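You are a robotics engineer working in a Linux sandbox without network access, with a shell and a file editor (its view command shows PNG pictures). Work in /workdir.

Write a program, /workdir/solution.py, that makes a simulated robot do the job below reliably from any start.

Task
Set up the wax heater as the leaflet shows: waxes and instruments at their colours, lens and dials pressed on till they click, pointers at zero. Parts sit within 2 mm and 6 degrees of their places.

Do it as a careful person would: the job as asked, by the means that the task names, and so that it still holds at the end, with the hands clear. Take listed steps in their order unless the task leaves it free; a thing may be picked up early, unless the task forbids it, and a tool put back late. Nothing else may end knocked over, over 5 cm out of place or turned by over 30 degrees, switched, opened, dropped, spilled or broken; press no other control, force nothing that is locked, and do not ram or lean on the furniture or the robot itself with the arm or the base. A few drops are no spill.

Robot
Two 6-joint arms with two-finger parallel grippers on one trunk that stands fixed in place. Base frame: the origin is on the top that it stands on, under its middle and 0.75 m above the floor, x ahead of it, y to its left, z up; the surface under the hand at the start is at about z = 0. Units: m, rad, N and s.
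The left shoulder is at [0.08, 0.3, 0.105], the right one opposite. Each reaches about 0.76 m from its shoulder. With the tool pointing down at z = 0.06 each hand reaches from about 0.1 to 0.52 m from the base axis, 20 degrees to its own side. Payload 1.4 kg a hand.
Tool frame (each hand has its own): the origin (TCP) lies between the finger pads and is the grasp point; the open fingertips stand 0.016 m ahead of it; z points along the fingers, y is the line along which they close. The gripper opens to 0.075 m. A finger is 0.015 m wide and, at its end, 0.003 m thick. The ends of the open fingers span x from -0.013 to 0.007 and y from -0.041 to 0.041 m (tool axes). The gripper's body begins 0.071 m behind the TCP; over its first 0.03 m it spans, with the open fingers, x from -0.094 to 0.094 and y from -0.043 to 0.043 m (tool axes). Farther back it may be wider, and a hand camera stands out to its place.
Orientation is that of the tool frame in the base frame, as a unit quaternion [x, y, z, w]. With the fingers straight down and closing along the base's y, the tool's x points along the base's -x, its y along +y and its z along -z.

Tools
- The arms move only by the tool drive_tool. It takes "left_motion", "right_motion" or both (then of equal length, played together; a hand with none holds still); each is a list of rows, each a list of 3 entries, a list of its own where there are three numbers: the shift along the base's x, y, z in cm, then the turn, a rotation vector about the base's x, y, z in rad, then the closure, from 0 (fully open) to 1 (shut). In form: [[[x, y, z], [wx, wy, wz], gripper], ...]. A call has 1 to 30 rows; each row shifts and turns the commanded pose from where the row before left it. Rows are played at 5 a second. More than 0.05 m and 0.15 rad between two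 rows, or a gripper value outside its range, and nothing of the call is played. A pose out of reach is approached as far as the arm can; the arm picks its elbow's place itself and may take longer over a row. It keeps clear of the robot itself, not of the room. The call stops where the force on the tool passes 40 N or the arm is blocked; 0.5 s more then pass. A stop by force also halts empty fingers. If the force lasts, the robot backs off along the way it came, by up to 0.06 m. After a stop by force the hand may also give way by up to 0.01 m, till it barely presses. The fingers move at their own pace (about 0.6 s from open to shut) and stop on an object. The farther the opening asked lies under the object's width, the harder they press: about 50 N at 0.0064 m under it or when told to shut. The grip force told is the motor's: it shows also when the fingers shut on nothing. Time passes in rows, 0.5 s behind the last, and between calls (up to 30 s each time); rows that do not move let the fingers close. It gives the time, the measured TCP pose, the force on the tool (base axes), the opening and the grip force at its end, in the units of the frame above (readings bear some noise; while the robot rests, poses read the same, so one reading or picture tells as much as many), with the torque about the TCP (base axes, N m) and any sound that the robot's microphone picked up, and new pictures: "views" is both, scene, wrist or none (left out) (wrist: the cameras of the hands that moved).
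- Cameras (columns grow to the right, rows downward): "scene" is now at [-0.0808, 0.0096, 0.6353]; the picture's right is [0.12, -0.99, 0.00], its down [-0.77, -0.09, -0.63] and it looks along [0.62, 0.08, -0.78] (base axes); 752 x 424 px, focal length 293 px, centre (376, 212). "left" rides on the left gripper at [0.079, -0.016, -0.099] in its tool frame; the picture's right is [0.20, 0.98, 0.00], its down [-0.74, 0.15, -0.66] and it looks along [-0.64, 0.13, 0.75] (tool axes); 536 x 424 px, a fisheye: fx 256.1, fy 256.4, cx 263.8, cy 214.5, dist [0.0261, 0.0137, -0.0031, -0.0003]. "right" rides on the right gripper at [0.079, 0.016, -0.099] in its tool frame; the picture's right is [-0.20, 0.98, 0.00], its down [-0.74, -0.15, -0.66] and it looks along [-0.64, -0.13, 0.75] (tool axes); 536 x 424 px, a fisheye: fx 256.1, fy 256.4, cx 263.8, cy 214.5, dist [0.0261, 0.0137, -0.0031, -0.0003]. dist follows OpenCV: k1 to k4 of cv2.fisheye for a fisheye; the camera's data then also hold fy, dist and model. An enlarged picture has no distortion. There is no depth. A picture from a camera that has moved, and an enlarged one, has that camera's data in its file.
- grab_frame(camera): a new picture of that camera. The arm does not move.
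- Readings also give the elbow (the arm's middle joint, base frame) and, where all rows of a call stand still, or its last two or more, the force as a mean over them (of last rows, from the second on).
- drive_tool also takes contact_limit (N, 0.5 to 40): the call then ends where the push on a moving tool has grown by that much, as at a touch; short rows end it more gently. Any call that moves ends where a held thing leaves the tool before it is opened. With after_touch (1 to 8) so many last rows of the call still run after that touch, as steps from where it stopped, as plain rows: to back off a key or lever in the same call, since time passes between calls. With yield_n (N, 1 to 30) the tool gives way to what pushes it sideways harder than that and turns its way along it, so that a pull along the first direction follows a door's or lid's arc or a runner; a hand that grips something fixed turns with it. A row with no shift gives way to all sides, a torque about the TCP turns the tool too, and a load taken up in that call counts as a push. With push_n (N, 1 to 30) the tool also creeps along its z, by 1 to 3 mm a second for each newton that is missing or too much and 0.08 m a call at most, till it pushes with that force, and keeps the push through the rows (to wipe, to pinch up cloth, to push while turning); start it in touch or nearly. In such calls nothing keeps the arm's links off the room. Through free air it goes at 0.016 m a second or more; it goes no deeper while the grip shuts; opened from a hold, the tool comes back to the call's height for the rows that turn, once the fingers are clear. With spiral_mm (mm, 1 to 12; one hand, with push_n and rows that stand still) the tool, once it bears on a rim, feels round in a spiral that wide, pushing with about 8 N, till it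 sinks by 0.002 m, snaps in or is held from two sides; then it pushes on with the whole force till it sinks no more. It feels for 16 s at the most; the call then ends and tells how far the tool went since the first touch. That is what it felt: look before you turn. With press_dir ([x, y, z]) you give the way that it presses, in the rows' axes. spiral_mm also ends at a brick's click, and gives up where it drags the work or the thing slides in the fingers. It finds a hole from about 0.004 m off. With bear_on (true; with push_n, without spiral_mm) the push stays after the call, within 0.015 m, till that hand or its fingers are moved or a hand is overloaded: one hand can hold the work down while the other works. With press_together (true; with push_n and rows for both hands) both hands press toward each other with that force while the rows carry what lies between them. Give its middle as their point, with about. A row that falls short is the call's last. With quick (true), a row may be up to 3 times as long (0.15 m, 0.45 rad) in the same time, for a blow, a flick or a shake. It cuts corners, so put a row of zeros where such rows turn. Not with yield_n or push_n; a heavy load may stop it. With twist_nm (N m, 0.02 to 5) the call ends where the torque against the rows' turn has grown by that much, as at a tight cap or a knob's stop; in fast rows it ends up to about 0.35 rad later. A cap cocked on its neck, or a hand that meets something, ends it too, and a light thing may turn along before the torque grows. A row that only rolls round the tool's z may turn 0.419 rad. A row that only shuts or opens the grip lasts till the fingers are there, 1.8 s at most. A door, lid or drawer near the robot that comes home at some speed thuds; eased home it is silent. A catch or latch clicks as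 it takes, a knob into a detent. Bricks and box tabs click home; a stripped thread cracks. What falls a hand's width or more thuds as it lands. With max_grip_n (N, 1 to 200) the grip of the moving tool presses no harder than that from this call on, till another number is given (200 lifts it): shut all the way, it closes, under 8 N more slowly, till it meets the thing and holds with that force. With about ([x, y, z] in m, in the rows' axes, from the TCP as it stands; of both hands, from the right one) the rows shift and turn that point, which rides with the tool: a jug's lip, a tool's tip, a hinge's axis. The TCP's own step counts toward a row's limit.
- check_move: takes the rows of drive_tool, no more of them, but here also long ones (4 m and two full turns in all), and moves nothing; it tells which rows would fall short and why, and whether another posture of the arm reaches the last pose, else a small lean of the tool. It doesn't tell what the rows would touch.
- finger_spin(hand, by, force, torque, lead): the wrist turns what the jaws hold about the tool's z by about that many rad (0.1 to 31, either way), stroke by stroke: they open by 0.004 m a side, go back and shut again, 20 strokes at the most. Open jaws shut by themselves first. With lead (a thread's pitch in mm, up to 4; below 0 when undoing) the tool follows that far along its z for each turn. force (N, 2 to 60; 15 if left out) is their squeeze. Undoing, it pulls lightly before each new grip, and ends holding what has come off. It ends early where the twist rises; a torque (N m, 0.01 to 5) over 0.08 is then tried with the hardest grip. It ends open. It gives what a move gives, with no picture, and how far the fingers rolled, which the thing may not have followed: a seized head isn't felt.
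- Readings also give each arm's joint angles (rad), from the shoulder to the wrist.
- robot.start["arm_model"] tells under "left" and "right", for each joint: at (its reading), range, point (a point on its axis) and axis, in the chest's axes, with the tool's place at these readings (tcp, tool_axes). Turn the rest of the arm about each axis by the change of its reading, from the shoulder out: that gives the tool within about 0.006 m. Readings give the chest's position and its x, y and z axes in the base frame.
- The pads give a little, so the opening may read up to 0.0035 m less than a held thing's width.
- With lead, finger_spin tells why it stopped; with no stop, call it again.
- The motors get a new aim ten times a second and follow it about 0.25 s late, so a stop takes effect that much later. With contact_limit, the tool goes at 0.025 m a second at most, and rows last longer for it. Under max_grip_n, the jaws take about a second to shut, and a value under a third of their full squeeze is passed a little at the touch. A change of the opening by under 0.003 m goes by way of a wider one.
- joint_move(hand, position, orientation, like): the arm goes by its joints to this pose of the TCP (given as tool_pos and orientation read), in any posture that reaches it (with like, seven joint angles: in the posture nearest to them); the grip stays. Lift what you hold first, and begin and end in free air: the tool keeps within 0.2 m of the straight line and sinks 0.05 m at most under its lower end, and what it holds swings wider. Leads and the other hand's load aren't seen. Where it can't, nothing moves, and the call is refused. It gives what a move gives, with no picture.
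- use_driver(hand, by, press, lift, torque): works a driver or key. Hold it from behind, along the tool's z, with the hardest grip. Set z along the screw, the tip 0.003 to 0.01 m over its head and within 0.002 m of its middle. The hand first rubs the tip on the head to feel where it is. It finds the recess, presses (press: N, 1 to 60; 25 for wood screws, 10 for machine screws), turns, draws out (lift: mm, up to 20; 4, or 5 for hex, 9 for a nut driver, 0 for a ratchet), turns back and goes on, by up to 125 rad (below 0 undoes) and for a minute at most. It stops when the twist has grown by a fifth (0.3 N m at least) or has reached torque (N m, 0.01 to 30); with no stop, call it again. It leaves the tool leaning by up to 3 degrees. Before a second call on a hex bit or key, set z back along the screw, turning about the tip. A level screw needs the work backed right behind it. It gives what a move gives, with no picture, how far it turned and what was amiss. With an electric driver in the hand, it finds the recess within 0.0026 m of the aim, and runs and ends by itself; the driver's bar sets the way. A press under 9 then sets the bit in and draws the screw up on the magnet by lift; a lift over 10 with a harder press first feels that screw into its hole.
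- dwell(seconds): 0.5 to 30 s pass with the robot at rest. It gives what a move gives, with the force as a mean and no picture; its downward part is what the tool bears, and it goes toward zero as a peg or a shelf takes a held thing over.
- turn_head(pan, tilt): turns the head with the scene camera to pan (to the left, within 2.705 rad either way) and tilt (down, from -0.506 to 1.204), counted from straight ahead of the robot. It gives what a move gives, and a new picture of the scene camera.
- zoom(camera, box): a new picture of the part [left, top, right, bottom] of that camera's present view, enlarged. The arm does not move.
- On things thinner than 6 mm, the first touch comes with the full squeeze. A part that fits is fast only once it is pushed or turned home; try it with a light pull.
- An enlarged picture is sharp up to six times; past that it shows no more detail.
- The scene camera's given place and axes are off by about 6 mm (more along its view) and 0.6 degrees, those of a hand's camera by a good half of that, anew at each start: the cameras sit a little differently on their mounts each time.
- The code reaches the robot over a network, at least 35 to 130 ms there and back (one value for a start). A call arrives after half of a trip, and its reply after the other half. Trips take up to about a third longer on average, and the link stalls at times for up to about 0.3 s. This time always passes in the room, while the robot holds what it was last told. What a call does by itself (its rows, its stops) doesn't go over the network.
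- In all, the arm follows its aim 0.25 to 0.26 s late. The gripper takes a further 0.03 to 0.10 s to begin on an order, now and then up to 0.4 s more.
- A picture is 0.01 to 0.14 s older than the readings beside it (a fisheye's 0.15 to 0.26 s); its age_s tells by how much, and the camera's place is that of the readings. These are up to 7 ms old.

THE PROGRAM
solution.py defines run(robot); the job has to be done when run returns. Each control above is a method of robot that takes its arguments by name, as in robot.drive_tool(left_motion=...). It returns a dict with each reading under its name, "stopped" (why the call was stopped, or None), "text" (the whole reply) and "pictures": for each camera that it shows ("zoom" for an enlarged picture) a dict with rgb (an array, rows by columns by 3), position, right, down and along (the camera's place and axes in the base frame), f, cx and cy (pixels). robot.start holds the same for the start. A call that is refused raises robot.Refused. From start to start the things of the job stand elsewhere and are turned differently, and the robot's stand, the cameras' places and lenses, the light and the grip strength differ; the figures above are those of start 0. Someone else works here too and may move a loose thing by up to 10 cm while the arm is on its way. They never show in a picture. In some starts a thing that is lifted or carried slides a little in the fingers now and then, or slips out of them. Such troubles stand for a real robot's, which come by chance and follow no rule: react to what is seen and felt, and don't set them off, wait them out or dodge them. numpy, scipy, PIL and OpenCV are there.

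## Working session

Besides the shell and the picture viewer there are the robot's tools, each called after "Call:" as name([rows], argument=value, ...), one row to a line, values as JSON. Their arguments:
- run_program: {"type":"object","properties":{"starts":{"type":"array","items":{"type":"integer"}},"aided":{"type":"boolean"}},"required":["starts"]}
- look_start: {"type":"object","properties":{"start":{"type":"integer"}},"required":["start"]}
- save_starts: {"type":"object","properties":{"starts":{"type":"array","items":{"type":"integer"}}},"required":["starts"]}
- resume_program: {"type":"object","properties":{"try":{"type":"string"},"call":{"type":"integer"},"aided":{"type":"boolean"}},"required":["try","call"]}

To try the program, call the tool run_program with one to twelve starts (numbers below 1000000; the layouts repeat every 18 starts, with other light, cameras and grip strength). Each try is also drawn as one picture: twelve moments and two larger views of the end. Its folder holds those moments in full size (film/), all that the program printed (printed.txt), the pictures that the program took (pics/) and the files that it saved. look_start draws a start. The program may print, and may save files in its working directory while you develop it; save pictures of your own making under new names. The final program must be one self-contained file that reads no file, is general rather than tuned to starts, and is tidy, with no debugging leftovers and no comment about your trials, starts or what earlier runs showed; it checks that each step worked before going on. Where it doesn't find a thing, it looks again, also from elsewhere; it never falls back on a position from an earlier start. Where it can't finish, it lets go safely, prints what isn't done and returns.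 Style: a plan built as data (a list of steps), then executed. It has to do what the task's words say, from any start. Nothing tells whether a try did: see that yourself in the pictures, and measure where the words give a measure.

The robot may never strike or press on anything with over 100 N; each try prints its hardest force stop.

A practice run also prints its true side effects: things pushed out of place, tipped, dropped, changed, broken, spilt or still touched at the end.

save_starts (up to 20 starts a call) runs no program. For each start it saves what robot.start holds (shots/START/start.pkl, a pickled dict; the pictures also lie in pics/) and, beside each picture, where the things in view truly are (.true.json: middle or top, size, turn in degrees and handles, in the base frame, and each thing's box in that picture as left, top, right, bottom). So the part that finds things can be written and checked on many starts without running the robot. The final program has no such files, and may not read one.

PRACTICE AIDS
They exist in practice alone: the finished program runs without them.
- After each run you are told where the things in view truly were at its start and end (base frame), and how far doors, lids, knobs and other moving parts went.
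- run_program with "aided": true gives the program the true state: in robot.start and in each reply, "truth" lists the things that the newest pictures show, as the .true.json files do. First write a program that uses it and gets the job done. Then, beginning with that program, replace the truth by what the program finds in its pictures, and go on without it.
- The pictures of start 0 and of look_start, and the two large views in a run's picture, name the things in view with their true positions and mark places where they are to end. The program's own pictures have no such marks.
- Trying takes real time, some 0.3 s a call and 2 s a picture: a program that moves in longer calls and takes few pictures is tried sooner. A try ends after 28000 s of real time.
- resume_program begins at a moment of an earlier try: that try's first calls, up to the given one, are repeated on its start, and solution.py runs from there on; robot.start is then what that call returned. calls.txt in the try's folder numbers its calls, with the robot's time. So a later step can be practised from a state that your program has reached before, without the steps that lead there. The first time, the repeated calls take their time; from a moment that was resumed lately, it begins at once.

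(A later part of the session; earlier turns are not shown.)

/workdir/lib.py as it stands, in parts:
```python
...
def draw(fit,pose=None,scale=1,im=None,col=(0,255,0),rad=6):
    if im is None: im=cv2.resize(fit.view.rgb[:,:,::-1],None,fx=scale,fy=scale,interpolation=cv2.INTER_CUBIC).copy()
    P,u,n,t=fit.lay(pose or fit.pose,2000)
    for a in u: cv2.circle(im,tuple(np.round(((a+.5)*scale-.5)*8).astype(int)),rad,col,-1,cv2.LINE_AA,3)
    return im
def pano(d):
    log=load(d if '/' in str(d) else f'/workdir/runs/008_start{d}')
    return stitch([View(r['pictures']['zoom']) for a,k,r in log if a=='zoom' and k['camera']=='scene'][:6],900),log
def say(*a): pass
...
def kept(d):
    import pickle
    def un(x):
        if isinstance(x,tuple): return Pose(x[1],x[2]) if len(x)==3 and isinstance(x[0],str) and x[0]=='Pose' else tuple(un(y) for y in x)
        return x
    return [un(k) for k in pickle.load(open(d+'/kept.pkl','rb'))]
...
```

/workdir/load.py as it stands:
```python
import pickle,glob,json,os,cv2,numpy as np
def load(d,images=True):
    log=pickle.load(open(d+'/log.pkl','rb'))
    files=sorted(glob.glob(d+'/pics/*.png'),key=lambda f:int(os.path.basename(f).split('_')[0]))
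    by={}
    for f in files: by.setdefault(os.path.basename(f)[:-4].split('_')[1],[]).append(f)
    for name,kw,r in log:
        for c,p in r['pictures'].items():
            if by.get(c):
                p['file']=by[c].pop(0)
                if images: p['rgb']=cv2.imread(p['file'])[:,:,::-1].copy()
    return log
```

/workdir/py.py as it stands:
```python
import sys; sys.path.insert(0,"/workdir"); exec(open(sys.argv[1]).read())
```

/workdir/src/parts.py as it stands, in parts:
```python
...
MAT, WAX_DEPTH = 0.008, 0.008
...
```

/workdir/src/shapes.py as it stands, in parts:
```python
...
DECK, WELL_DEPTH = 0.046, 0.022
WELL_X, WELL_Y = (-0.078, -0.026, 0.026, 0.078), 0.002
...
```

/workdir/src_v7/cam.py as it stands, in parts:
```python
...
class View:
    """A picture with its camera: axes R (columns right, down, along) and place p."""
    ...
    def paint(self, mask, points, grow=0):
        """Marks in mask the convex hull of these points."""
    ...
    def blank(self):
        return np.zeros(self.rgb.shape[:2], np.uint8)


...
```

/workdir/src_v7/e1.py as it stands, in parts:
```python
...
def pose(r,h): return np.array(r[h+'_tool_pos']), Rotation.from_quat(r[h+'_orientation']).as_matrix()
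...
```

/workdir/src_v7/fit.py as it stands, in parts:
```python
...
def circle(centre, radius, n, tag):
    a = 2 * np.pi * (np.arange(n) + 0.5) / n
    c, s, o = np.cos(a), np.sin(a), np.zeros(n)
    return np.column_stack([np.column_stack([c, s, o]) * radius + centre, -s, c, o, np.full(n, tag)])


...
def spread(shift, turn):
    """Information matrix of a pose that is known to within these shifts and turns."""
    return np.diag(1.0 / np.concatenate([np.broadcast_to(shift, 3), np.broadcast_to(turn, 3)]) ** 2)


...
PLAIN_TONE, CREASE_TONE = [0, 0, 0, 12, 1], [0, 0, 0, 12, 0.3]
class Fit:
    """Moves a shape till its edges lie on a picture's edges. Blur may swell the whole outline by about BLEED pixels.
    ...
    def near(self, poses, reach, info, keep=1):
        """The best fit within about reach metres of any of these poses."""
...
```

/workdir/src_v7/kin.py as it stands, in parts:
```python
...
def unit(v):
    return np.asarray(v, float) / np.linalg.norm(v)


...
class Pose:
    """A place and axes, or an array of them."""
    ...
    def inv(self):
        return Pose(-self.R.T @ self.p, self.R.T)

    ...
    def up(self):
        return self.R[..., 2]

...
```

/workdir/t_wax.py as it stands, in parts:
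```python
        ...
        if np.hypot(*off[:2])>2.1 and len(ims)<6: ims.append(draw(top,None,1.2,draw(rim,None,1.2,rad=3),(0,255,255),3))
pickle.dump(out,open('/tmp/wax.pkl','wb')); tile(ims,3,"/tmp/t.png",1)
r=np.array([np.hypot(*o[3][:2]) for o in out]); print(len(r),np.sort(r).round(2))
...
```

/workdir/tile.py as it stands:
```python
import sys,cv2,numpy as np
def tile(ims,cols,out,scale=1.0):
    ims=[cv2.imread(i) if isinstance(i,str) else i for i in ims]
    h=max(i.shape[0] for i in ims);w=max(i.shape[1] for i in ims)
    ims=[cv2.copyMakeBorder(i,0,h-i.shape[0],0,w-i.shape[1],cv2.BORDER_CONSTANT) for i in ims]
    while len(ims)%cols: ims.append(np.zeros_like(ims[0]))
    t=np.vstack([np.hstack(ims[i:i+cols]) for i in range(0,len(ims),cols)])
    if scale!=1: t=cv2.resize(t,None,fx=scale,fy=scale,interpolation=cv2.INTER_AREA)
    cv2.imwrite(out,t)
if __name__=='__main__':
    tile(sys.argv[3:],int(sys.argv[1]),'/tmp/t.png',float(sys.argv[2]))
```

Call:
run_program(starts=[0,2,10,13])

```text
start 0: the program ran to its end; ended at 662 s after 522 calls; force stops 0; side effects: none; picture: runs/021_start0/film.png
truly, at the start (base frame, m): wax heater middle [0.368, 0.068, 0.028], turned -92.0 degrees; steel wax pot middle [0.55, 0.464, 0.019], turned -121.0 degrees; red wax plug middle [0.139, 0.2, 0.013], turned -113.0 degrees; clear pot lid middle [0.538, 0.358, 0.012], turned 107.0 degrees; steel wax pot middle [0.291, 0.277, 0.027], turned -174.0 degrees; pink wax plug middle [0.45, 0.45, 0.021], turned -88.0 degrees; clear pot lid middle [0.352, 0.512, 0.012], turned 170.0 degrees; steel wax pot middle [0.452, 0.278, 0.027], turned 165.0 degrees; blue wax plug middle [0.284, 0.482, 0.017], turned 132.0 degrees; clear pot lid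 middle [0.157, 0.117, 0.012], turned 74.0 degrees; steel wax pot middle [0.205, 0.01, 0.019], turned 44.0 degrees; green wax plug middle [0.078, 0.464, 0.013], turned 28.0 degrees; clear pot lid middle [0.34, 0.365, 0.02], turned -93.0 degrees; instrument stand middle [0.495, -0.398, 0.015], turned -129.0 degrees; orange waxing instrument middle [0.455, -0.21, 0.062], turned -90.0 degrees; purple waxing instrument middle [0.455, -0.28, 0.062], turned -90.0 degrees
truly, at the end (base frame, m): wax heater middle [0.368, 0.068, 0.028], turned -92.0 degrees; steel wax pot middle [0.55, 0.464, 0.019], turned -121.0 degrees; red wax plug middle [0.372, 0.145, 0.041], turned -130.0 degrees; clear pot lid middle [0.538, 0.358, 0.012], turned 107.0 degrees; steel wax pot middle [0.291, 0.277, 0.027], turned -174.0 degrees; pink wax plug middle [0.45, 0.45, 0.021], turned -88.0 degrees; clear pot lid middle [0.352, 0.512, 0.012], turned 170.0 degrees; steel wax pot middle [0.372, 0.146, 0.043], turned 134.0 degrees; blue wax plug middle [0.284, 0.482, 0.017], turned 132.0 degrees; clear pot lid middle [0.157, 0.117, 0.012], turned 74.0 degrees; steel wax pot middle [0.205, 0.01, 0.019], turned 44.0 degrees; green wax plug middle [0.078, 0.464, 0.013], turned 28.0 degrees; clear pot lid middle [0.34, 0.365, 0.02], turned -93.0 degrees; instrument stand middle [0.495, -0.398, 0.015], turned -129.0 degrees; orange waxing instrument middle [0.455, -0.21, 0.062], turned -90.0 degrees; purple waxing instrument middle [0.455, -0.28, 0.062], turned -90.0 degrees

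start 2: the program ran to its end; ended at 660 s after 534 calls; force stops 0; side effects: none; picture: runs/021_start2/film.png
truly, at the start (base frame, m): wax heater middle [0.333, -0.142, 0.028], turned -96.0 degrees; steel wax pot middle [0.349, 0.133, 0.027], turned -100.0 degrees; red wax plug middle [0.165, 0.291, 0.013], turned -168.0 degrees; clear pot lid middle [0.158, -0.127, 0.012], turned -59.0 degrees; steel wax pot middle [0.152, 0.185, 0.019], turned 106.0 degrees; pink wax plug middle [0.2, 0.079, 0.013], turned 91.0 degrees; clear pot lid middle [0.323, 0.056, 0.02], turned -18.0 degrees; steel wax pot middle [0.282, 0.227, 0.027], turned -81.0 degrees; blue wax plug middle [0.462, -0.111, 0.013], turned -37.0 degrees; clear pot lid middle [0.395, 0.327, 0.012], turned 29.0 degrees; steel wax pot middle [0.416, 0.085, 0.027], turned -53.0 degrees; green wax plug middle [0.077, 0.028, 0.013], turned -56.0 degrees; clear pot lid middle [0.543, 0.231, 0.012], turned -11.0 degrees; instrument stand middle [0.186, -0.489, 0.015], turned -83.0 degrees; orange waxing instrument middle [0.455, -0.41, 0.062], turned -90.0 degrees; purple waxing instrument middle [0.455, -0.48, 0.062], turned -90.0 degrees
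truly, at the end (base frame, m): wax heater middle [0.333, -0.142, 0.028], turned -96.0 degrees; steel wax pot middle [0.349, 0.133, 0.027], turned -100.0 degrees; red wax plug middle [0.165, 0.291, 0.013], turned -168.0 degrees; clear pot lid middle [0.158, -0.127, 0.012], turned -59.0 degrees; steel wax pot middle [0.152, 0.185, 0.019], turned 106.0 degrees; pink wax plug middle [0.2, 0.079, 0.013], turned 91.0 degrees; clear pot lid middle [0.323, 0.056, 0.02], turned -18.0 degrees; steel wax pot middle [0.282, 0.227, 0.027], turned -81.0 degrees; blue wax plug middle [0.333, -0.169, 0.041], turned -30.0 degrees; clear pot lid middle [0.395, 0.327, 0.012], turned 29.0 degrees; steel wax pot middle [0.333, -0.168, 0.043], turned -64.0 degrees; green wax plug middle [0.077, 0.028, 0.013], turned -56.0 degrees; clear pot lid middle [0.543, 0.231, 0.012], turned -11.0 degrees; instrument stand middle [0.186, -0.489, 0.015], turned -83.0 degrees; orange waxing instrument middle [0.455, -0.41, 0.062], turned -90.0 degrees; purple waxing instrument middle [0.455, -0.48, 0.062], turned -90.0 degrees

start 10: the program ran to its end; ended at 684 s after 524 calls; force stops 0; side effects: none; picture: runs/021_start10/film.png
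truly, at the start (base frame, m): wax heater middle [0.371, 0.177, 0.028], turned -11.0 degrees; steel wax pot middle [0.092, 0.533, 0.019], turned -75.0 degrees; red wax plug middle [0.475, 0.402, 0.021], turned 2.0 degrees; clear pot lid middle [0.351, 0.645, 0.012], turned -178.0 degrees; steel wax pot middle [0.29, 0.56, 0.027], turned 154.0 degrees; steel wax pot middle [0.184, 0.195, 0.019], turned -122.0 degrees; blue wax plug middle [0.261, 0.285, 0.013], turned 1.0 degrees; clear pot lid middle [0.438, 0.527, 0.02], turned 22.0 degrees; steel wax pot middle [0.411, 0.343, 0.027], turned 122.0 degrees; green wax plug middle [0.254, 0.467, 0.021], turned 7.0 degrees; clear pot lid middle [0.189, 0.067, 0.012], turned -170.0 degrees; instrument stand middle [0.33, -0.284, 0.022], turned -133.0 degrees; orange waxing instrument middle [0.422, -0.15, 0.062], turned -91.0 degrees; purple waxing instrument middle [0.421, -0.22, 0.062], turned -91.0 degrees; teal waxing instrument middle [0.423, -0.08, 0.062], turned -91.0 degrees; heater dial middle [0.126, 0.099, 0.008], turned -8.0 degrees
truly, at the end (base frame, m): wax heater middle [0.371, 0.177, 0.028], turned -11.0 degrees; steel wax pot middle [0.092, 0.533, 0.019], turned -75.0 degrees; red wax plug middle [0.294, 0.194, 0.041], turned -71.0 degrees; clear pot lid middle [0.351, 0.645, 0.012], turned -178.0 degrees; steel wax pot middle [0.29, 0.56, 0.027], turned 154.0 degrees; pink wax plug middle [0.552, 0.451, 0.013], turned -46.0 degrees; clear pot lid middle [0.623, 0.538, 0.012], turned -162.0 degrees; steel wax pot middle [0.294, 0.194, 0.043], turned -57.0 degrees; blue wax plug middle [0.261, 0.285, 0.013], turned 1.0 degrees; clear pot lid middle [0.438, 0.527, 0.02], turned 22.0 degrees;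 steel wax pot middle [0.411, 0.343, 0.027], turned 123.0 degrees; green wax plug middle [0.254, 0.467, 0.021], turned 7.0 degrees; clear pot lid middle [0.189, 0.067, 0.012], turned -170.0 degrees; instrument stand middle [0.33, -0.284, 0.022], turned -133.0 degrees; orange waxing instrument middle [0.422, -0.15, 0.062], turned -91.0 degrees; purple waxing instrument middle [0.421, -0.22, 0.062], turned -91.0 degrees

start 13: the program ran to its end; ended at 658 s after 530 calls; force stops 0; side effects: none; picture: runs/021_start13/film.png
truly, at the start (base frame, m): wax heater middle [0.388, -0.031, 0.028], turned -98.0 degrees; steel wax pot middle [0.499, 0.334, 0.024], turned 41.0 degrees; red wax plug middle [0.396, 0.287, 0.021], turned 3.0 degrees; clear pot lid middle [0.464, 0.453, 0.012], turned 111.0 degrees; steel wax pot middle [0.248, 0.179, 0.027], turned -73.0 degrees; pink wax plug middle [0.203, 0.267, 0.014], turned 90.0 degrees; clear pot lid middle [0.637, 0.219, 0.012], turned 80.0 degrees; steel wax pot middle [0.34, 0.325, 0.027], turned 30.0 degrees; blue wax plug middle [0.258, 0.05, 0.013], turned -41.0 degrees; clear pot lid middle [0.44, 0.209, 0.02], turned -77.0 degrees; steel wax pot middle [0.299, 0.255, 0.027], turned 154.0 degrees; green wax plug middle [0.249, 0.323, 0.021], turned 121.0 degrees; clear pot lid middle [0.256, 0.102, 0.016], turned -170.0 degrees; instrument stand middle [0.22, -0.107, 0.015], turned -30.0 degrees; orange waxing instrument middle [0.447, -0.345, 0.062], turned -92.0 degrees; purple waxing instrument middle [0.445, -0.415, 0.062], turned -92.0 degrees
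truly, at the end (base frame, m): wax heater middle [0.388, -0.031, 0.028], turned -98.0 degrees; steel wax pot middle [0.499, 0.334, 0.024], turned 41.0 degrees; red wax plug middle [0.402, 0.045, 0.041], turned 25.0 degrees; clear pot lid middle [0.464, 0.453, 0.012], turned 111.0 degrees; steel wax pot middle [0.402, 0.046, 0.043], turned -58.0 degrees; pink wax plug middle [0.203, 0.267, 0.014], turned 90.0 degrees; clear pot lid middle [0.637, 0.219, 0.012], turned 80.0 degrees; steel wax pot middle [0.34, 0.325, 0.027], turned 30.0 degrees; blue wax plug middle [0.258, 0.05, 0.013], turned -41.0 degrees; clear pot lid middle [0.44, 0.209, 0.02], turned -77.0 degrees; steel wax pot middle [0.299, 0.255, 0.027], turned 154.0 degrees; green wax plug middle [0.249, 0.323, 0.021], turned 121.0 degrees; clear pot lid middle [0.256, 0.102, 0.016], turned -170.0 degrees; instrument stand middle [0.22, -0.107, 0.015], turned -30.0 degrees; orange waxing instrument middle [0.447, -0.345, 0.062], turned -92.0 degrees; purple waxing instrument middle [0.445, -0.415, 0.062], turned -92.0 degrees
```

```bash
cd /workdir; cat > t_drag.py <<'EOF'
from lib import *
import glob
np.set_printoptions(precision=1)
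for d in sorted(glob.glob('runs/%s_*'%sys.argv[2])):
    K=[k for k in kept(d) if k[1] in('wax','drag')]; print(d)
    for i,k in enumerate(K):
        if k[1]=='drag' and i+1<len(K):
            n,_,hand,_,tool,way,depth,gain,lift,log=k
            a,b=K[i-1],K[i+1]; off=lambda w:(w[4].p-w[7].p)*1000
            u=unit(way); A=np.array([u,np.cross(Z,u)])
            print(n,hand[0],'lean %2d d%d g%.1f l%2d'%(np.degrees(np.arccos(-tool.up[2])),depth*1000,gain,lift*1000),'way %.1f ux %4.1f'%(np.linalg.norm(way)*1000,u@tool.R[:,0]),'z0 %4.1f'%((log[1].p-tool.p)[2]*1000),'n',len(log)-2,'finger',A@(log[-1].p-log[1].p)*1000,'dz %4.1f'%((log[-1].p-log[1].p)[2]*1000),'wax',A@(off(b)-off(a)),'now %.1f'%np.linalg.norm(off(b)),'sc %.2f'%b[6], ('other view',(off(K[i+2])-off(b))[:2]) if i+2<len(K) and K[i+2][1]=='wax' else '')
EOF
python3 py.py t_drag.py 021; grep -h "TROUBLE\|NOT SEEN" runs/021*/out.txt | cut -d' ' -f2- | sort | uniq -c
```

```text
runs/021_start0
113 l lean 19 d7 g0.7 l20 way 1.8 ux -0.6 z0 -0.1 n 8 finger [ 2.1 -0.9] dz  0.2 wax [ 0.9 -0.7] now 1.4 sc 0.92 
131 l lean 19 d7 g0.7 l20 way 1.4 ux  0.9 z0  0.2 n 7 finger [1.  0.2] dz -0.3 wax [ 0. -0.] now 1.4 sc 0.93 ('other view', array([-0.1,  0.1]))
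146 l lean 19 d3 g0.7 l 6 way 1.4 ux -0.6 z0 -0.3 n 4 finger [1.  0.3] dz -0.1 wax [0.2 0. ] now 1.2 sc 0.90 
155 l lean 19 d7 g0.7 l 6 way 1.2 ux -0.5 z0 -0.4 n 1 finger [1.2 0. ] dz -0.1 wax [0. 0.] now 1.1 sc 0.93 
171 l lean 19 d7 g0.7 l 6 way 1.1 ux -0.5 z0 -0.1 n 8 finger [ 0.6 -0.1] dz -0.0 wax [-0.1  0.1] now 1.2 sc 0.92 ('other view', array([-0.9, -0.4]))
188 l lean 19 d5 g0.7 l 6 way 2.4 ux -0.9 z0 -0.8 n 6 finger [ 2.  -0.1] dz  0.1 wax [1.9 1.4] now 2.2 sc 0.90 
204 l lean 19 d7 g1.0 l20 way 2.2 ux  0.3 z0 -0.4 n 8 finger [1.5 0.2] dz  0.1 wax [-0.5  1.2] now 3.0 sc 0.88 
218 l lean 19 d5 g1.0 l 6 way 3.0 ux  0.6 z0 -0.7 n 5 finger [ 2.8 -0. ] dz  0.5 wax [ 1.8 -0.7] now 1.4 sc 0.92 ('other view', array([-0.2, -0.1]))
237 l lean 19 d7 g0.7 l20 way 1.2 ux  0.3 z0 -0.3 n 8 finger [0.6 0.2] dz  0.1 wax [ 0.1 -0.4] now 1.2 sc 0.92 
254 l lean 19 d5 g0.7 l20 way 1.2 ux -0.0 z0 -0.3 n 8 finger [0.8 0.4] dz -0.2 wax [ 0.5 -1.1] now 1.3 sc 0.92 
266 l lean 19 d7 g0.7 l 6 way 1.3 ux -0.8 z0 -2.4 n 2 finger [ 1.  -0.1] dz -0.0 wax [1.1 1.3] now 1.3 sc 0.92 ('other view', array([0.1, 0.1]))
283 l lean 19 d5 g1.0 l 6 way 1.4 ux  0.3 z0 -0.4 n 5 finger [1.4 0.3] dz  0.3 wax [0.7 0.3] now 0.8 sc 0.92 
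298 l lean 19 d3 g0.7 l 6 way 2.7 ux  0.2 z0  0.1 n 7 finger [2.3 0.1] dz -0.1 wax [1.3 0.1] now 0.8 sc 0.92 
310 l lean 19 d5 g0.7 l20 way 2.2 ux -0.5 z0 -0.1 n 4 finger [ 2. -0.] dz -0.1 wax [ 1.7 -0.1] now 1.7 sc 0.92 ('other view', array([-0.1,  0. ]))
328 l lean 19 d3 g1.0 l 6 way 1.6 ux  0.9 z0 -0.5 n 4 finger [1.2 0.1] dz  0.5 wax [0.1 0.1] now 1.4 sc 0.92 
340 l lean 19 d5 g1.0 l 6 way 1.4 ux  0.9 z0 -0.4 n 4 finger [ 1.  -0.2] dz  0.3 wax [0.7 0.1] now 0.7 sc 0.92 
351 l lean 19 d3 g0.7 l 6 way 2.1 ux  0.4 z0 -0.3 n 3 finger [2.1 0.1] dz  0.2 wax [ 0.1 -0.8] now 1.5 sc 0.92 ('other view', array([ 0., -0.]))
368 l lean 19 d5 g1.0 l20 way 1.5 ux  0.9 z0 -0.5 n 3 finger [ 1.3 -0.1] dz  0.1 wax [0.1 0.3] now 1.4 sc 0.92 
383 l lean 19 d3 g0.7 l20 way 1.4 ux  0.9 z0  1.1 n 6 finger [ 1.  -0.2] dz -0.8 wax [0.1 0.2] now 1.3 sc 0.92 
397 l lean 19 d3 g1.0 l20 way 1.3 ux  0.9 z0  1.1 n 3 finger [ 1.6 -0.2] dz -1.1 wax [0.1 0.1] now 1.2 sc 0.92 ('other view', array([ 0., -0.]))
417 l lean 19 d5 g0.7 l 6 way 1.3 ux  0.9 z0 -0.5 n 8 finger [ 1.  -0.5] dz  0.2 wax [-0.  0.] now 1.3 sc 0.92 
433 l lean 19 d7 g0.7 l20 way 1.3 ux  0.9 z0 -0.3 n 7 finger [ 1.  -0.4] dz -0.1 wax [-0.  -0.1] now 1.3 sc 0.92 
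450 l lean 19 d5 g0.7 l 6 way 1.3 ux  0.9 z0  0.0 n 7 finger [0.9 0. ] dz  0.1 wax [-0.   0.1] now 1.4 sc 0.92 ('other view', array([-0., -0.]))
469 l lean 19 d3 g0.7 l 6 way 1.4 ux  0.9 z0 -0.4 n 8 finger [ 1.2 -0.2] dz  0.3 wax [-0.   0.1] now 1.4 sc 0.92 
486 l lean 19 d3 g0.7 l 6 way 1.4 ux  0.9 z0 -0.1 n 8 finger [ 1.5 -0.5] dz  0.2 wax [0.2 0. ] now 1.2 sc 0.92 
503 l lean 19 d7 g1.0 l20 way 1.2 ux  0.9 z0 -0.1 n 8 finger [ 0.8 -0.7] dz -0.3 wax [-0.5 -0.1] now 1.7 sc 0.93 ('other view', array([0.1, 0.3]))
runs/021_start10
144 l lean 10 d5 g1.0 l 6 way 2.3 ux -0.8 z0 -0.1 n 8 finger [ 2.5 -0.4] dz -0.3 wax [ 1.9 -0.2] now 1.6 sc 0.98 
158 l lean 10 d5 g1.0 l 6 way 1.6 ux  1.0 z0 -0.2 n 6 finger [1.8 0.1] dz  0.3 wax [1.6 0.1] now 0.1 sc 0.94 ('other view', array([1.3, 0.2]))
173 l lean  0 d3 g0.7 l 6 way 1.3 ux  0.3 z0 -0.4 n 4 finger [ 1.3 -0. ] dz  0.2 wax [ 1.  -0.5] now 0.6 sc 0.98 
186 l lean  0 d3 g1.0 l20 way 1.7 ux -0.7 z0 -0.6 n 5 finger [1.7 0.2] dz  0.5 wax [0.9 0.8] now 1.2 sc 0.95 
199 l lean  0 d3 g1.0 l20 way 1.2 ux  0.5 z0 -0.5 n 5 finger [ 0.8 -0.1] dz -0.1 wax [0.7 0.3] now 0.5 sc 0.97 ('other view', array([-0., -0.]))
214 l lean  0 d3 g0.7 l 6 way 1.5 ux -1.0 z0 -0.3 n 4 finger [ 1.2 -0.2] dz -0.0 wax [ 0.2 -0.1] now 0.7 sc 0.98 
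225 l lean  0 d3 g0.7 l20 way 2.6 ux  0.6 z0 -0.1 n 3 finger [2.8 0. ] dz -0.3 wax [ 2.6 -0. ] now 2.0 sc 1.00 
241 l lean  0 d7 g0.7 l20 way 2.0 ux -0.5 z0 -0.5 n 8 finger [ 1.3 -0.8] dz  0.1 wax [ 0.3 -0.2] now 1.7 sc 0.99 ('other view', array([0.2, 0. ]))
255 l lean  0 d3 g0.7 l 6 way 1.8 ux -0.3 z0 -0.3 n 3 finger [1.4 0.2] dz  0.2 wax [1.2 0.4] now 0.7 sc 1.00 
267 l lean  0 d3 g0.7 l20 way 1.8 ux  0.7 z0 -0.2 n 4 finger [ 2.  -0.2] dz -0.1 wax [ 0.9 -0. ] now 1.2 sc 1.00 
279 l lean  0 d5 g1.0 l20 way 1.2 ux -1.0 z0 -0.3 n 3 finger [0.7 0.1] dz  0.1 wax [ 0.3 -0.2] now 0.9 sc 1.00 ('other view', array([-0.3, -0. ]))
294 l lean  0 d7 g1.0 l20 way 1.0 ux -1.0 z0 -0.5 n 4 finger [0.9 0.3] dz -0.3 wax [-0. -0.] now 1.1 sc 1.00 
306 l lean  0 d7 g0.7 l 6 way 1.1 ux -1.0 z0 -0.8 n 4 finger [0.6 0.1] dz  0.2 wax [0. 0.] now 1.1 sc 1.00 
319 l lean  0 d3 g1.0 l20 way 1.1 ux -1.0 z0 -0.2 n 5 finger [0.7 0.1] dz -0.1 wax [ 0.1 -0.1] now 1.0 sc 1.00 ('other view', array([-0.,  0.]))
338 l lean  0 d7 g1.0 l20 way 2.4 ux -0.7 z0 -0.3 n 8 finger [ 1.5 -0.5] dz -0.1 wax [-0.1 -0. ] now 1.0 sc 1.00 
350 l lean  0 d5 g1.0 l 6 way 2.7 ux -0.9 z0 -0.4 n 4 finger [ 2.6 -0.1] dz  0.0 wax [0.9 0.2] now 0.8 sc 0.98 
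364 l lean  0 d7 g1.0 l20 way 2.8 ux -0.3 z0 -0.7 n 5 finger [ 2.5 -0.1] dz -0.1 wax [ 1.3 -0.6] now 0.8 sc 1.00 ('other view', array([ 1.1, -0.4]))
379 l lean  0 d3 g0.7 l 6 way 1.9 ux -0.2 z0  0.4 n 4 finger [ 1.6 -0.2] dz  0.2 wax [2.3 0.9] now 1.0 sc 1.00 
395 l lean  0 d7 g0.7 l20 way 2.7 ux -0.2 z0 -0.5 n 8 finger [ 2.4 -0. ] dz  0.1 wax [ 1.  -0.7] now 1.3 sc 1.00 
406 l lean  0 d7 g1.0 l 6 way 1.3 ux -0.9 z0 -0.7 n 3 finger [ 0.9 -0.2] dz  0.1 wax [ 0.  -0.1] now 1.3 sc 1.00 ('other view', array([-0. , -0.1]))
425 l lean  0 d5 g0.7 l 6 way 1.3 ux -0.9 z0 -0.5 n 8 finger [ 1.1 -0.5] dz  0.2 wax [0.1 0.1] now 1.3 sc 1.00 
435 l lean  0 d3 g0.7 l 6 way 1.3 ux -0.9 z0 -0.2 n 2 finger [ 1.5 -0.3] dz -0.2 wax [0.6 0.1] now 0.7 sc 1.00 
451 l lean  0 d5 g0.7 l 6 way 2.4 ux -0.7 z0 -0.4 n 8 finger [2.2 0. ] dz -0.2 wax [ 0.4 -0.4] now 1.0 sc 1.00 ('other view', array([ 0., -0.]))
464 l lean  0 d3 g1.0 l 6 way 2.7 ux -1.0 z0 -0.3 n 2 finger [ 2.5 -0.2] dz  0.1 wax [1.7 0. ] now 1.1 sc 0.98 
476 l lean  0 d7 g1.0 l 6 way 1.1 ux  0.9 z0 -0.6 n 4 finger [ 0.7 -0.1] dz  0.1 wax [0.2 0.1] now 0.9 sc 0.98 
489 l lean  0 d3 g0.7 l20 way 2.3 ux -0.0 z0 -0.8 n 5 finger [2.5 0.1] dz -0.0 wax [1.9 0.1] now 1.5 sc 0.95 ('other view', array([-0.2,  0. ]))
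507 l lean  0 d7 g1.0 l 6 way 1.7 ux  0.4 z0 -0.3 n 6 finger [ 1.3 -0.2] dz -0.3 wax [ 0.5 -0.7] now 1.4 sc 0.94 
runs/021_start13
105 l lean 19 d3 g1.0 l20 way 2.7 ux  0.0 z0  1.3 n 6 finger [ 3.1 -0. ] dz -1.1 wax [1.2 0.2] now 0.6 sc 0.93 
120 l lean 19 d5 g0.7 l20 way 2.3 ux  0.3 z0  0.5 n 6 finger [ 2.  -0.3] dz -0.4 wax [-0.   0.1] now 0.6 sc 0.94 ('other view', array([-0.1,  0.1]))
139 l lean 19 d5 g0.7 l 6 way 2.7 ux -0.8 z0 -0.1 n 8 finger [ 3.7 -0.1] dz -0.2 wax [2.8 1.1] now 2.3 sc 0.96 
152 l lean 19 d3 g1.0 l20 way 2.3 ux  0.5 z0 -0.2 n 4 finger [ 2.3 -0.1] dz  0.4 wax [1.3 0.2] now 1.1 sc 0.95 
168 l lean 19 d5 g1.0 l 6 way 1.1 ux  0.7 z0 -0.3 n 8 finger [ 0.6 -0.2] dz  0.0 wax [ 0.1 -0. ] now 1.0 sc 0.95 ('other view', array([ 0.1, -0.1]))
190 l lean 19 d5 g0.7 l20 way 1.2 ux  0.8 z0 -0.1 n 8 finger [ 0.5 -0.2] dz -0.1 wax [1.7 0.1] now 0.5 sc 0.96 
203 l lean 19 d3 g1.0 l20 way 1.5 ux  0.5 z0 -0.8 n 5 finger [ 1.8 -0.1] dz -0.9 wax [-1.2  0.9] now 1.0 sc 0.97 
217 l lean 19 d3 g1.0 l20 way 1.2 ux -0.5 z0  1.9 n 4 finger [ 0.8 -0.1] dz -2.4 wax [0.1 0. ] now 1.0 sc 0.97 ('other view', array([-0., -0.]))
236 l lean 19 d3 g0.7 l 6 way 1.0 ux  0.9 z0 -0.2 n 8 finger [ 0.7 -0.2] dz  0.1 wax [ 0.1 -0. ] now 0.9 sc 0.96 
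250 l lean 19 d3 g0.7 l20 way 1.2 ux -0.8 z0 -0.5 n 6 finger [1.4 0.2] dz -0.1 wax [ 1.  -0.3] now 1.7 sc 0.96 
266 l lean 19 d7 g0.7 l20 way 1.7 ux  0.9 z0 -2.2 n 8 finger [ 1.4 -0.3] dz  0.2 wax [-0.2 -0.8] now 2.0 sc 0.95 ('other view', array([0., 0.]))
285 l lean 19 d7 g1.0 l20 way 2.0 ux  0.9 z0 -0.3 n 8 finger [1.9 0.1] dz  0.2 wax [0. 0.] now 2.0 sc 0.96 
301 l lean 19 d7 g1.0 l20 way 2.0 ux  0.9 z0 -0.6 n 8 finger [ 1.4 -0.5] dz  0.2 wax [ 0. -0.] now 2.0 sc 0.96 
317 l lean 19 d7 g0.7 l20 way 2.0 ux  0.9 z0 -0.7 n 8 finger [ 1.4 -0.5] dz  0.3 wax [1.3 0.1] now 0.7 sc 0.96 ('other view', array([ 0.6, -1.2]))
335 l lean 19 d7 g1.0 l 6 way 1.9 ux  0.9 z0 -0.5 n 6 finger [1.5 0. ] dz  0.3 wax [ 0.3 -0.3] now 1.7 sc 0.97 
352 l lean 19 d5 g0.7 l20 way 1.7 ux  0.9 z0 -0.4 n 8 finger [ 0.7 -0. ] dz -0.2 wax [-0.1  0.3] now 1.9 sc 0.96 
369 l lean 19 d7 g0.7 l 6 way 1.9 ux  0.9 z0 -0.7 n 8 finger [ 1.  -0.3] dz  0.2 wax [0.1 0.1] now 1.7 sc 0.96 ('other view', array([-0. , -0.1]))
385 l lean 19 d3 g0.7 l 6 way 1.8 ux  0.9 z0 -0.2 n 5 finger [ 2.1 -0.1] dz  0.7 wax [0.1 0.1] now 1.7 sc 0.97 
404 l lean 19 d7 g0.7 l 6 way 1.7 ux  0.9 z0 -0.3 n 8 finger [ 1.1 -0.4] dz  0.0 wax [0. 0.] now 1.7 sc 0.96 
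417 l lean 19 d5 g1.0 l20 way 1.7 ux  0.9 z0 -0.4 n 5 finger [ 1.4 -0.4] dz  0.3 wax [-0.2 -0.1] now 1.8 sc 0.96 ('other view', array([-0. ,  0.1]))
436 l lean 19 d3 g0.7 l20 way 1.7 ux  0.9 z0 -0.4 n 6 finger [ 1.5 -0.4] dz  0.2 wax [-0.1 -0.1] now 1.8 sc 0.96 
446 l lean 19 d3 g0.7 l 6 way 1.8 ux  0.9 z0  1.6 n 2 finger [ 1.5 -0.3] dz -2.1 wax [2.  0.6] now 0.6 sc 0.97 
458 l lean 19 d3 g1.0 l 6 way 2.6 ux  0.0 z0  0.5 n 2 finger [ 2.6 -0.2] dz -3.0 wax [ 0.5 -1.4] now 1.3 sc 0.97 ('other view', array([ 0.3, -0.4]))
478 l lean 19 d3 g0.7 l 6 way 1.8 ux  0.9 z0  1.5 n 8 finger [1.3 0. ] dz -1.5 wax [ 0.1 -0. ] now 1.7 sc 0.96 
493 l lean 19 d7 g1.0 l20 way 1.7 ux  0.9 z0 -0.5 n 7 finger [1.8 0.4] dz  0.3 wax [0.1 0.2] now 1.7 sc 0.96 
509 l lean 19 d7 g0.7 l 6 way 1.6 ux  0.9 z0 -0.6 n 8 finger [ 1.1 -0.1] dz  0.2 wax [ 0.  -0.1] now 1.6 sc 0.96 ('other view', array([ 0. , -0.1]))
runs/021_start2
99 r lean 10 d5 g1.0 l 6 way 2.5 ux -0.9 z0  0.3 n 5 finger [ 2.6 -0. ] dz -0.4 wax [ 1.8 -0.2] now 1.4 sc 0.99 
116 r lean 10 d5 g1.0 l 6 way 1.4 ux  0.9 z0  0.1 n 8 finger [0.9 0.2] dz  0.3 wax [ 0. -0.] now 1.3 sc 0.99 ('other view', array([0.1, 0.1]))
133 r lean  0 d3 g1.0 l20 way 1.5 ux  0.0 z0 -0.2 n 6 finger [1.8 0.2] dz -0.4 wax [ 1.1 -0. ] now 0.4 sc 0.95 
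149 r lean  0 d7 g1.0 l 6 way 2.3 ux -0.3 z0 -0.6 n 8 finger [ 1.9 -0.1] dz -0.1 wax [0.3 0.1] now 0.1 sc 0.94 
160 r lean  0 d5 g1.0 l 6 way 2.0 ux  1.0 z0 -1.0 n 3 finger [1.6 0.1] dz  0.4 wax [0.7 0.2] now 0.8 sc 0.97 ('other view', array([0.1, 0.1]))
180 r lean  0 d5 g0.7 l 6 way 1.3 ux  0.1 z0 -0.5 n 8 finger [ 0.9 -0.6] dz -0.2 wax [ 0.4 -0.1] now 1.2 sc 0.97 
197 r lean  0 d5 g1.0 l 6 way 1.2 ux -0.8 z0 -0.6 n 8 finger [ 1.1 -0.5] dz  0.0 wax [0.1 0. ] now 1.1 sc 0.98 
211 r lean  0 d3 g1.0 l20 way 1.1 ux -0.8 z0 -0.7 n 4 finger [ 0.8 -0.3] dz -0.0 wax [0. 0.] now 1.0 sc 0.96 ('other view', array([0. , 0.1]))
230 r lean  0 d5 g1.0 l 6 way 1.1 ux -0.7 z0 -1.1 n 7 finger [ 1.  -0.4] dz  0.5 wax [0.2 0. ] now 0.9 sc 0.96 
244 r lean  0 d3 g0.7 l20 way 2.2 ux -0.9 z0 -0.4 n 6 finger [ 2.2 -0.1] dz -0.1 wax [ 0.8 -0.8] now 1.6 sc 0.94 
263 r lean  0 d7 g0.7 l20 way 1.6 ux -0.1 z0 -1.7 n 8 finger [ 0.8 -0.2] dz  0.2 wax [ 0.1 -0.2] now 1.5 sc 0.95 ('other view', array([ 0.1, -0. ]))
279 r lean  0 d3 g1.0 l 6 way 1.5 ux -0.0 z0 -0.6 n 5 finger [1.3 0.2] dz  0.3 wax [0.9 0. ] now 0.7 sc 0.95 
295 r lean  0 d3 g1.0 l 6 way 1.3 ux  0.2 z0 -0.5 n 8 finger [2.  0.2] dz  0.0 wax [1.8 0. ] now 2.4 sc 0.96 
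308 r lean  0 d3 g0.7 l 6 way 2.4 ux -0.1 z0 -0.6 n 5 finger [2.4 0.2] dz  0.4 wax [1.9 0.3] now 0.7 sc 0.95 ('other view', array([0.2, 0.1]))
328 r lean  0 d5 g0.7 l20 way 2.6 ux -0.9 z0 -0.7 n 8 finger [ 2.4 -0.5] dz  0.1 wax [0.9 0.1] now 0.5 sc 0.94 
344 r lean  0 d5 g0.7 l20 way 2.4 ux  0.4 z0 -0.5 n 8 finger [1.8 0.5] dz  0.2 wax [0.5 0. ] now 0.3 sc 0.93 
359 r lean  0 d7 g1.0 l20 way 2.0 ux -0.4 z0 -0.9 n 7 finger [ 1.9 -0.3] dz -0.2 wax [ 0.6 -0.5] now 0.6 sc 0.94 ('other view', array([-0.1,  0.4]))
375 r lean  0 d5 g1.0 l 6 way 1.6 ux -1.0 z0 -0.5 n 3 finger [ 1.3 -0.1] dz  0.1 wax [0.  0.2] now 0.6 sc 0.94 
388 r lean  0 d5 g1.0 l20 way 2.4 ux -0.1 z0 -0.5 n 5 finger [2. 0.] dz  0.1 wax [0.7 0.2] now 0.3 sc 0.95 
404 r lean  0 d3 g0.7 l 6 way 2.2 ux  0.2 z0 -0.4 n 8 finger [ 2.1 -0.2] dz -0.3 wax [ 1.6 -0.3] now 1.4 sc 0.96 ('other view', array([0.1, 0.1]))
423 r lean  0 d3 g1.0 l 6 way 1.5 ux -0.2 z0 -0.5 n 8 finger [2.  0.3] dz  0.2 wax [1.5 0.5] now 0.5 sc 0.96 
437 r lean  0 d3 g1.0 l 6 way 1.5 ux  0.7 z0 -0.9 n 5 finger [1.8 0.4] dz  0.2 wax [1.2 0.1] now 1.7 sc 0.99 
453 r lean  0 d5 g0.7 l20 way 1.7 ux -0.9 z0 -0.5 n 8 finger [0.8 0.3] dz -0.1 wax [ 0.1 -0.2] now 1.6 sc 0.99 ('other view', array([ 0.1, -0. ]))
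470 r lean  0 d3 g0.7 l20 way 1.6 ux -0.9 z0 -0.6 n 4 finger [1.5 0. ] dz  0.1 wax [-0.   0.1] now 1.6 sc 0.99 
487 r lean  0 d7 g0.7 l20 way 1.6 ux -0.9 z0 -0.7 n 8 finger [1.1 0.1] dz -0.3 wax [-0.1 -0.2] now 1.7 sc 0.99 
504 r lean  0 d7 g0.7 l20 way 1.7 ux -0.9 z0 -0.8 n 8 finger [0.8 0. ] dz  0.1 wax [0.1 0.2] now 1.6 sc 0.99 ('other view', array([0.2, 0.1]))
516 r lean  0 d7 g1.0 l 6 way 1.5 ux -1.0 z0 -0.5 n 1 finger [1.1 0.1] dz -0.3 wax [0.  0.3] now 1.6 sc 0.99 
```

```bash
cd /workdir; cat > t_x.py <<'EOF'
from lib import *
ims=[]
for s,n0 in ((10,158),(10,364),(13,317),(0,171)):
    d='runs/021_start%d'%s; log=load(d,False); K=[k for k in kept(d) if k[1]=='wax' and k[0]>n0][:2]
    for k in K:
        pic=dict(list(log[k[0]][2]['pictures'].values())[0]); pic['rgb']=cv2.imread(pic['file'])[:,:,::-1].copy()
        v=View(pic); v.p,v.R=k[5].p,k[5].R; top=k[7]
        class Ref:
            tones=[PLAIN_TONE]
            def edges(eye): return np.vstack([circle(Z*0.008,0.018,60,0),circle(Z*0.008,0.01645,60,0),circle(-Z*0.008,0.020,60,0)])
        ims.append(draw(Fit(v,WaxTop),k[4],1,draw(Fit(v,Ref),top,1,rad=5),(0,255,255),5))
    print([l.strip() for l in open(d+'/out.txt') if l.startswith(tuple('[%d]'%j for k in K for j in (k[0]-1,k[0])))])
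tile(ims,4,'/tmp/t.png',0.9)
EOF
python3 py.py t_x.py
```

```text
['[160]   heater 0.951 0.95 [ 0.9 -0.2  1.1 -0.8 -3.4  0.7]', '[161]   wax 0.945 0.656 [ 0.  -0.1 -0.1] 34', '[163]   heater 0.894 0.751 [-0.5  0.2 -0.1 -1.1 -1.3 -0.2]', '[164]   wax 0.997 1 [1.3 0.1 0. ] 14', '[164] OFF [1.3 0.1 0. ] miss [1.3 0.1 0. ]']
['[366]   heater 0.911 0.699 [-0.3 -0.9 -0.1  0.9  0.5 -2.2]', '[367]   wax 0.997 0.733 [ 0.6 -0.6 -0. ] 26.2', '[369]   heater 0.893 0.735 [-0.1  1.2 -0.8 -0.3 -1.5  1.8]', '[370]   wax 0.993 1 [ 1.7 -0.9  0. ] 13.5', '[370] OFF [ 1.7 -0.9  0. ] miss [-0.3 -1.1  0. ]']
['[319]   heater 0.917 0.957 [ 0.2 -0.4  1.1 -0.4 -2.1 -0.5]', '[320]   wax 0.963 0.622 [ 0.1 -0.6 -0.1] 39.8', '[322]   heater 0.876 0.676 [ 0.1  0.4 -0.  -0.1  3.5 -0.5]', '[323]   wax 0.987 1 [ 0.8 -1.8 -0. ] 17.1', '[323] OFF [ 0.8 -1.8 -0. ] miss [ 0.8 -1.8 -0. ]']
['[173]   heater 0.94 0.953 [-0.6 -0.5  0.4 -1.2  0.  -0.5]', '[174]   wax 0.921 0.578 [ 0.9  0.9 -0. ] 39.9', '[176]   heater 0.927 0.703 [2.5 1.7 0.6 2.9 0.3 0.7]', '[177]   wax 0.996 1 [-0.   0.4 -0. ] 14.3', '[177] OFF [-0.   0.4 -0. ] miss [-0.   0.4 -0. ]']
```

View /tmp/t.png

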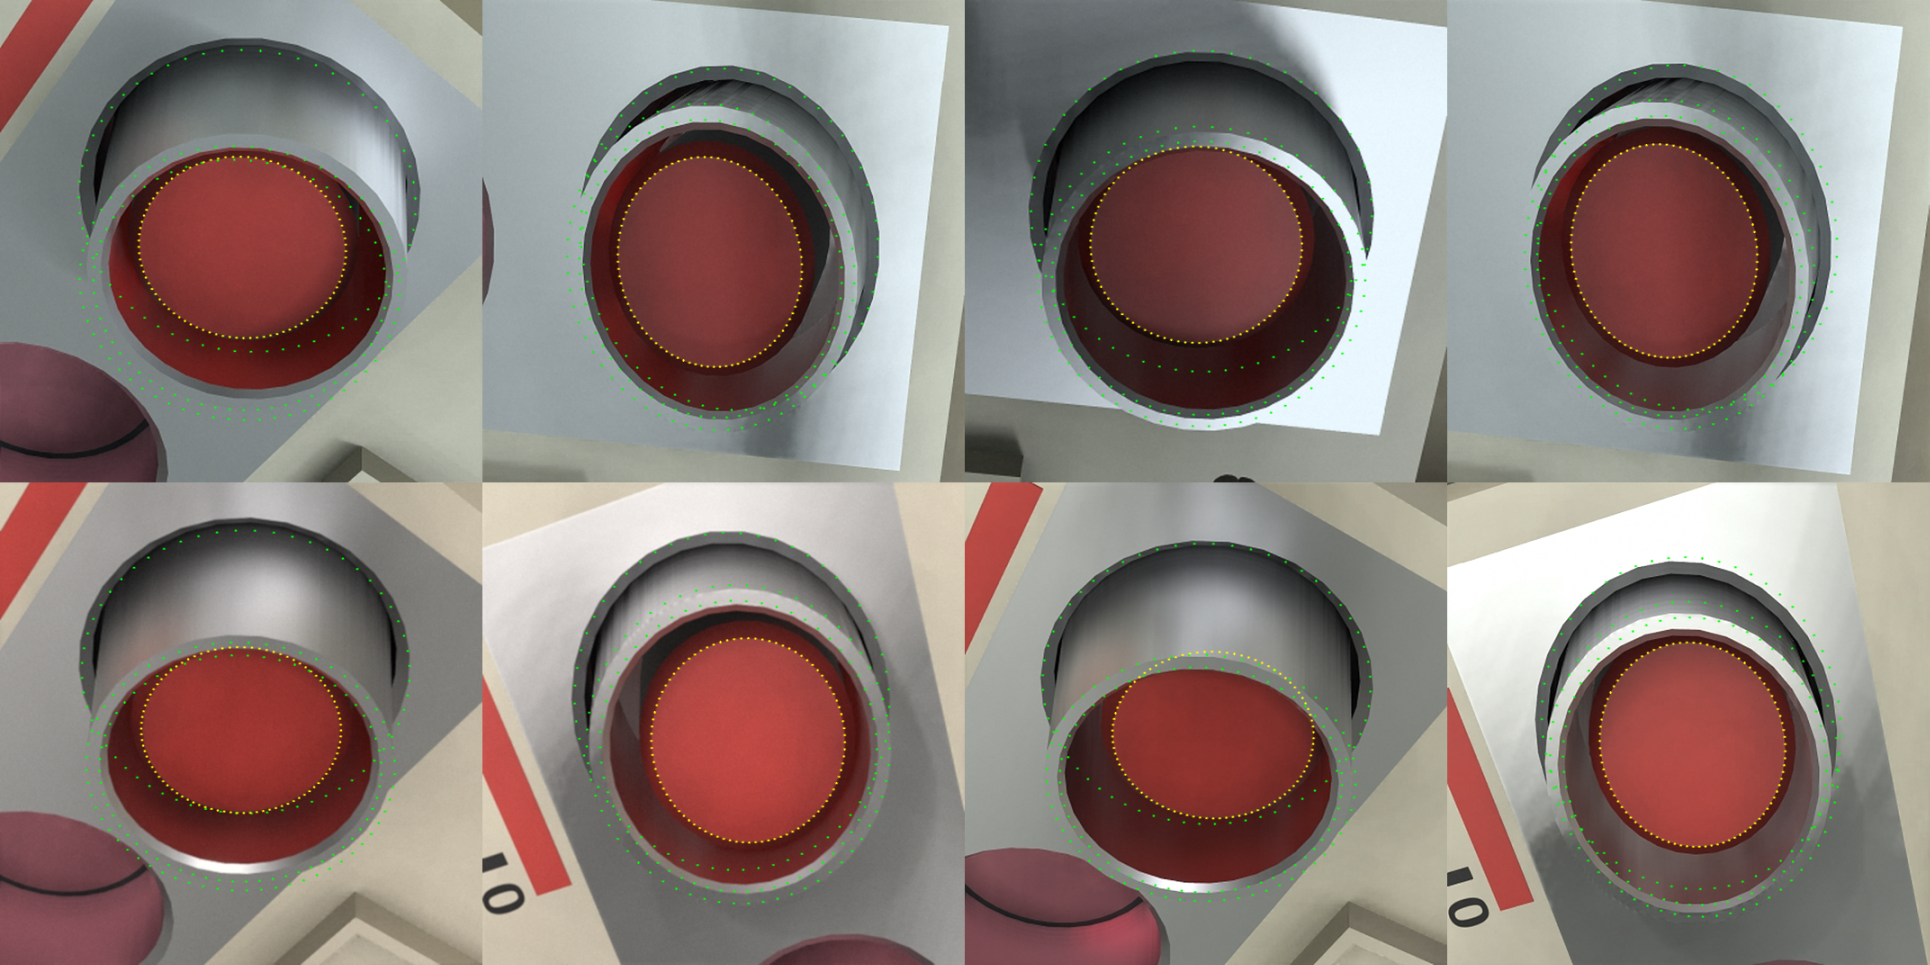

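```bash
cd /workdir; cat > t_x.py <<'EOF'
from lib import *
import glob
np.set_printoptions(precision=2)
D=[];S=[]
for d in sorted(glob.glob('runs/021_*')):
    log=load(d,False); K=kept(d); prev=None
    for i,k in enumerate(K):
        if k[1]=='drag': prev=None
        if k[1]!='wax': continue
        h=[q for q in K[:i] if q[1]=='fit'][-1]
        pic=dict(list(log[h[0]][2]['pictures'].values())[0]); pic['rgb']=cv2.imread(pic['file'])[:,:,::-1].copy()
        v=View(pic); v.p,v.R=h[5].p,h[5].R; H=h[4]
        x=WELL_X[np.argmin(np.abs(np.array(WELL_X)-(H.inv@k[7].p)[0]))]
        top=H@Pose((x,WELL_Y,DECK-WELL_DEPTH+0.03))
        v.mask=1-v.paint(v.blank(),top@circle(Z*WAX_DEPTH,0.0148,32,0)[:,:3])
        f=Fit(v,WaxTop).near([top],0.003,spread((0.003,0.003,0.0001),0.003),2)
        off=(f.pose.p-top.p)[:2]*1000; S.append((f.score,f.seen,*(off-(k[4].p-k[7].p)[:2]*1000)))
        if prev is not None: D.append(off-prev)
        prev=off
S=np.array(S); print(np.percentile(S[:,0],(0,5,50)),np.percentile(S[:,1],(0,5,50)),np.sort(np.hypot(*S[:,2:].T))[::-1][:25],np.median(np.hypot(*S[:,2:].T)))
print(np.sort(np.hypot(*np.array(D).T)))
EOF
python3 py.py t_x.py; grep -h " drag" runs/021_start{0,2}/out.txt | sed 's/np.float64//g' | head -14 | cut -c1-260
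```

```text
[0.84 0.93 0.98] [0.57 0.63 0.73] [2.26 2.01 1.88 1.57 1.3  1.09 1.09 1.01 0.91 0.89 0.79 0.77 0.74 0.6  0.55 0.51 0.5  0.47 0.45 0.44 0.43 0.43 0.4  0.4  0.4 ] 0.21418057562721246
[0.05 0.07 0.1  0.1  0.12 0.12 0.13 0.13 0.15 0.17 0.17 0.18 0.19 0.19 0.19 0.19 0.2  0.2  0.2  0.2  0.21 0.22 0.22 0.22 0.23 0.23 0.24 0.25 0.26 0.29 0.29 0.29 0.33
 0.33 0.39 0.4 ]
[113]   drag [0.3 1.8 0. ] 19 start [ 0.3  0.4 -0.1] [(0.1, 0.2, 0.1), (0.0, 0.6, 0.0), (0.0, 0.6, 0.0), (0.0, 0.7, 0.0), (0.1, 0.8, -0.0), (0.2, 1.0, -0.0), (0.2, 1.0, -0.0), (1.3, 1.9, 0.2)]
[131]   drag [-1. -1.  0.] 19 start [ 0.4 -0.4  0.2] [(-0.3, -0.4, 0.1), (-0.3, -0.4, -0.1), (-0.1, -0.6, -0.4), (-0.2, -0.6, -0.3), (-0.4, -0.7, -0.3), (-0.4, -0.7, -0.4), (-0.5, -0.8, -0.3)]
[146]   drag [-0.9 -1.1  0. ] 19 start [ 0.2 -0.  -0.3] [(-0.2, -0.7, -0.1), (-0.3, -0.9, -0.1), (-0.3, -0.9, -0.1), (-0.4, -1.0, -0.1)]
[155]   drag [-0.8 -0.9  0. ] 19 start [-0.8  0.3 -0.4] [(-0.7, -0.9, -0.1)]
[171]   drag [-0.8 -0.9  0. ] 19 start [ 0.5 -1.1 -0.1] [(-0.1, -0.1, 0.1), (-0.2, -0.2, -0.1), (-0.2, -0.2, -0.1), (-0.2, -0.2, -0.1), (-0.3, -0.2, -0.0), (-0.4, -0.2, -0.0), (-0.4, -0.4, -0.1), (-0.4, -0.4, -0.0)]
[188]   drag [ 1.5 -1.8  0. ] 19 start [ 0.3 -0.6 -0.8] [(0.0, 0.1, -0.1), (0.3, -0.5, -0.2), (0.7, -1.2, 0.1), (0.8, -1.3, -0.0), (1.1, -1.4, 0.1), (1.2, -1.6, 0.1)]
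[204]   drag [-2.2  0.1  0. ] 19 start [-0.3 -1.1 -0.4] [(-0.4, -0.5, 0.0), (-0.3, 0.2, 0.2), (-0.6, -0.2, 0.1), (-0.9, -0.3, 0.1), (-1.1, -0.4, 0.1), (-1.3, -0.2, 0.1), (-1.3, -0.1, 0.2), (-1.5, -0.1, 0.1)]
[218]   drag [-2.7  1.4  0. ] 19 start [-0.2 -0.5 -0.7] [(-0.0, 0.4, 0.0), (-0.5, -0.0, 0.1), (-0.4, 0.9, 0.3), (-1.3, 0.4, 0.0), (-2.5, 1.3, 0.5)]
[237]   drag [-1.2  0.1  0. ] 19 start [-0.4 -1.  -0.3] [(-0.2, -0.2, 0.0), (-0.2, -0.1, 0.0), (-0.2, -0.1, 0.0), (-0.2, 0.2, 0.1), (-0.2, 0.2, 0.1), (-0.4, -0.1, 0.1), (-0.5, -0.1, 0.1), (-0.6, -0.2, 0.1)]
[254]   drag [-1.2 -0.3  0. ] 19 start [ 0.6 -1.3 -0.3] [(0.1, 0.7, -0.2), (-0.1, 0.1, -0.2), (-0.3, -0.2, -0.3), (-0.5, -0.3, -0.3), (-0.5, -0.3, -0.3), (-0.5, -0.3, -0.3), (-0.6, -0.3, -0.3), (-0.6, -0.6, -0.2)]
[266]   drag [-0.4 -1.3  0. ] 19 start [-0.3  0.1 -2.4] [(-0.3, -0.4, 0.1), (-0.4, -0.9, -0.0)]
[283]   drag [-1.4  0.   0. ] 19 start [-0.6  0.2 -0.4] [(-0.3, -0.1, 0.2), (-0.2, -0.0, 0.2), (-0.2, -0.0, 0.1), (-0.4, 0.1, 0.2), (-1.4, -0.2, 0.3)]
[298]   drag [-2.6 -0.2  0. ] 19 start [0.2 0.4 0.1] [(-0.1, 0.4, -0.2), (-0.6, -0.5, -0.2), (-1.5, -0.6, -0.2), (-1.9, -0.7, -0.2), (-1.9, -0.6, -0.3), (-2.1, -0.4, -0.2), (-2.2, -0.3, -0.1)]
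[310]   drag [ 2.1 -0.7  0. ] 19 start [ 0.4 -0.6 -0.1] [(-0.1, -0.4, -0.2), (0.1, 0.1, -0.4), (0.2, -0.1, -0.2), (1.9, -0.7, -0.1)]
```

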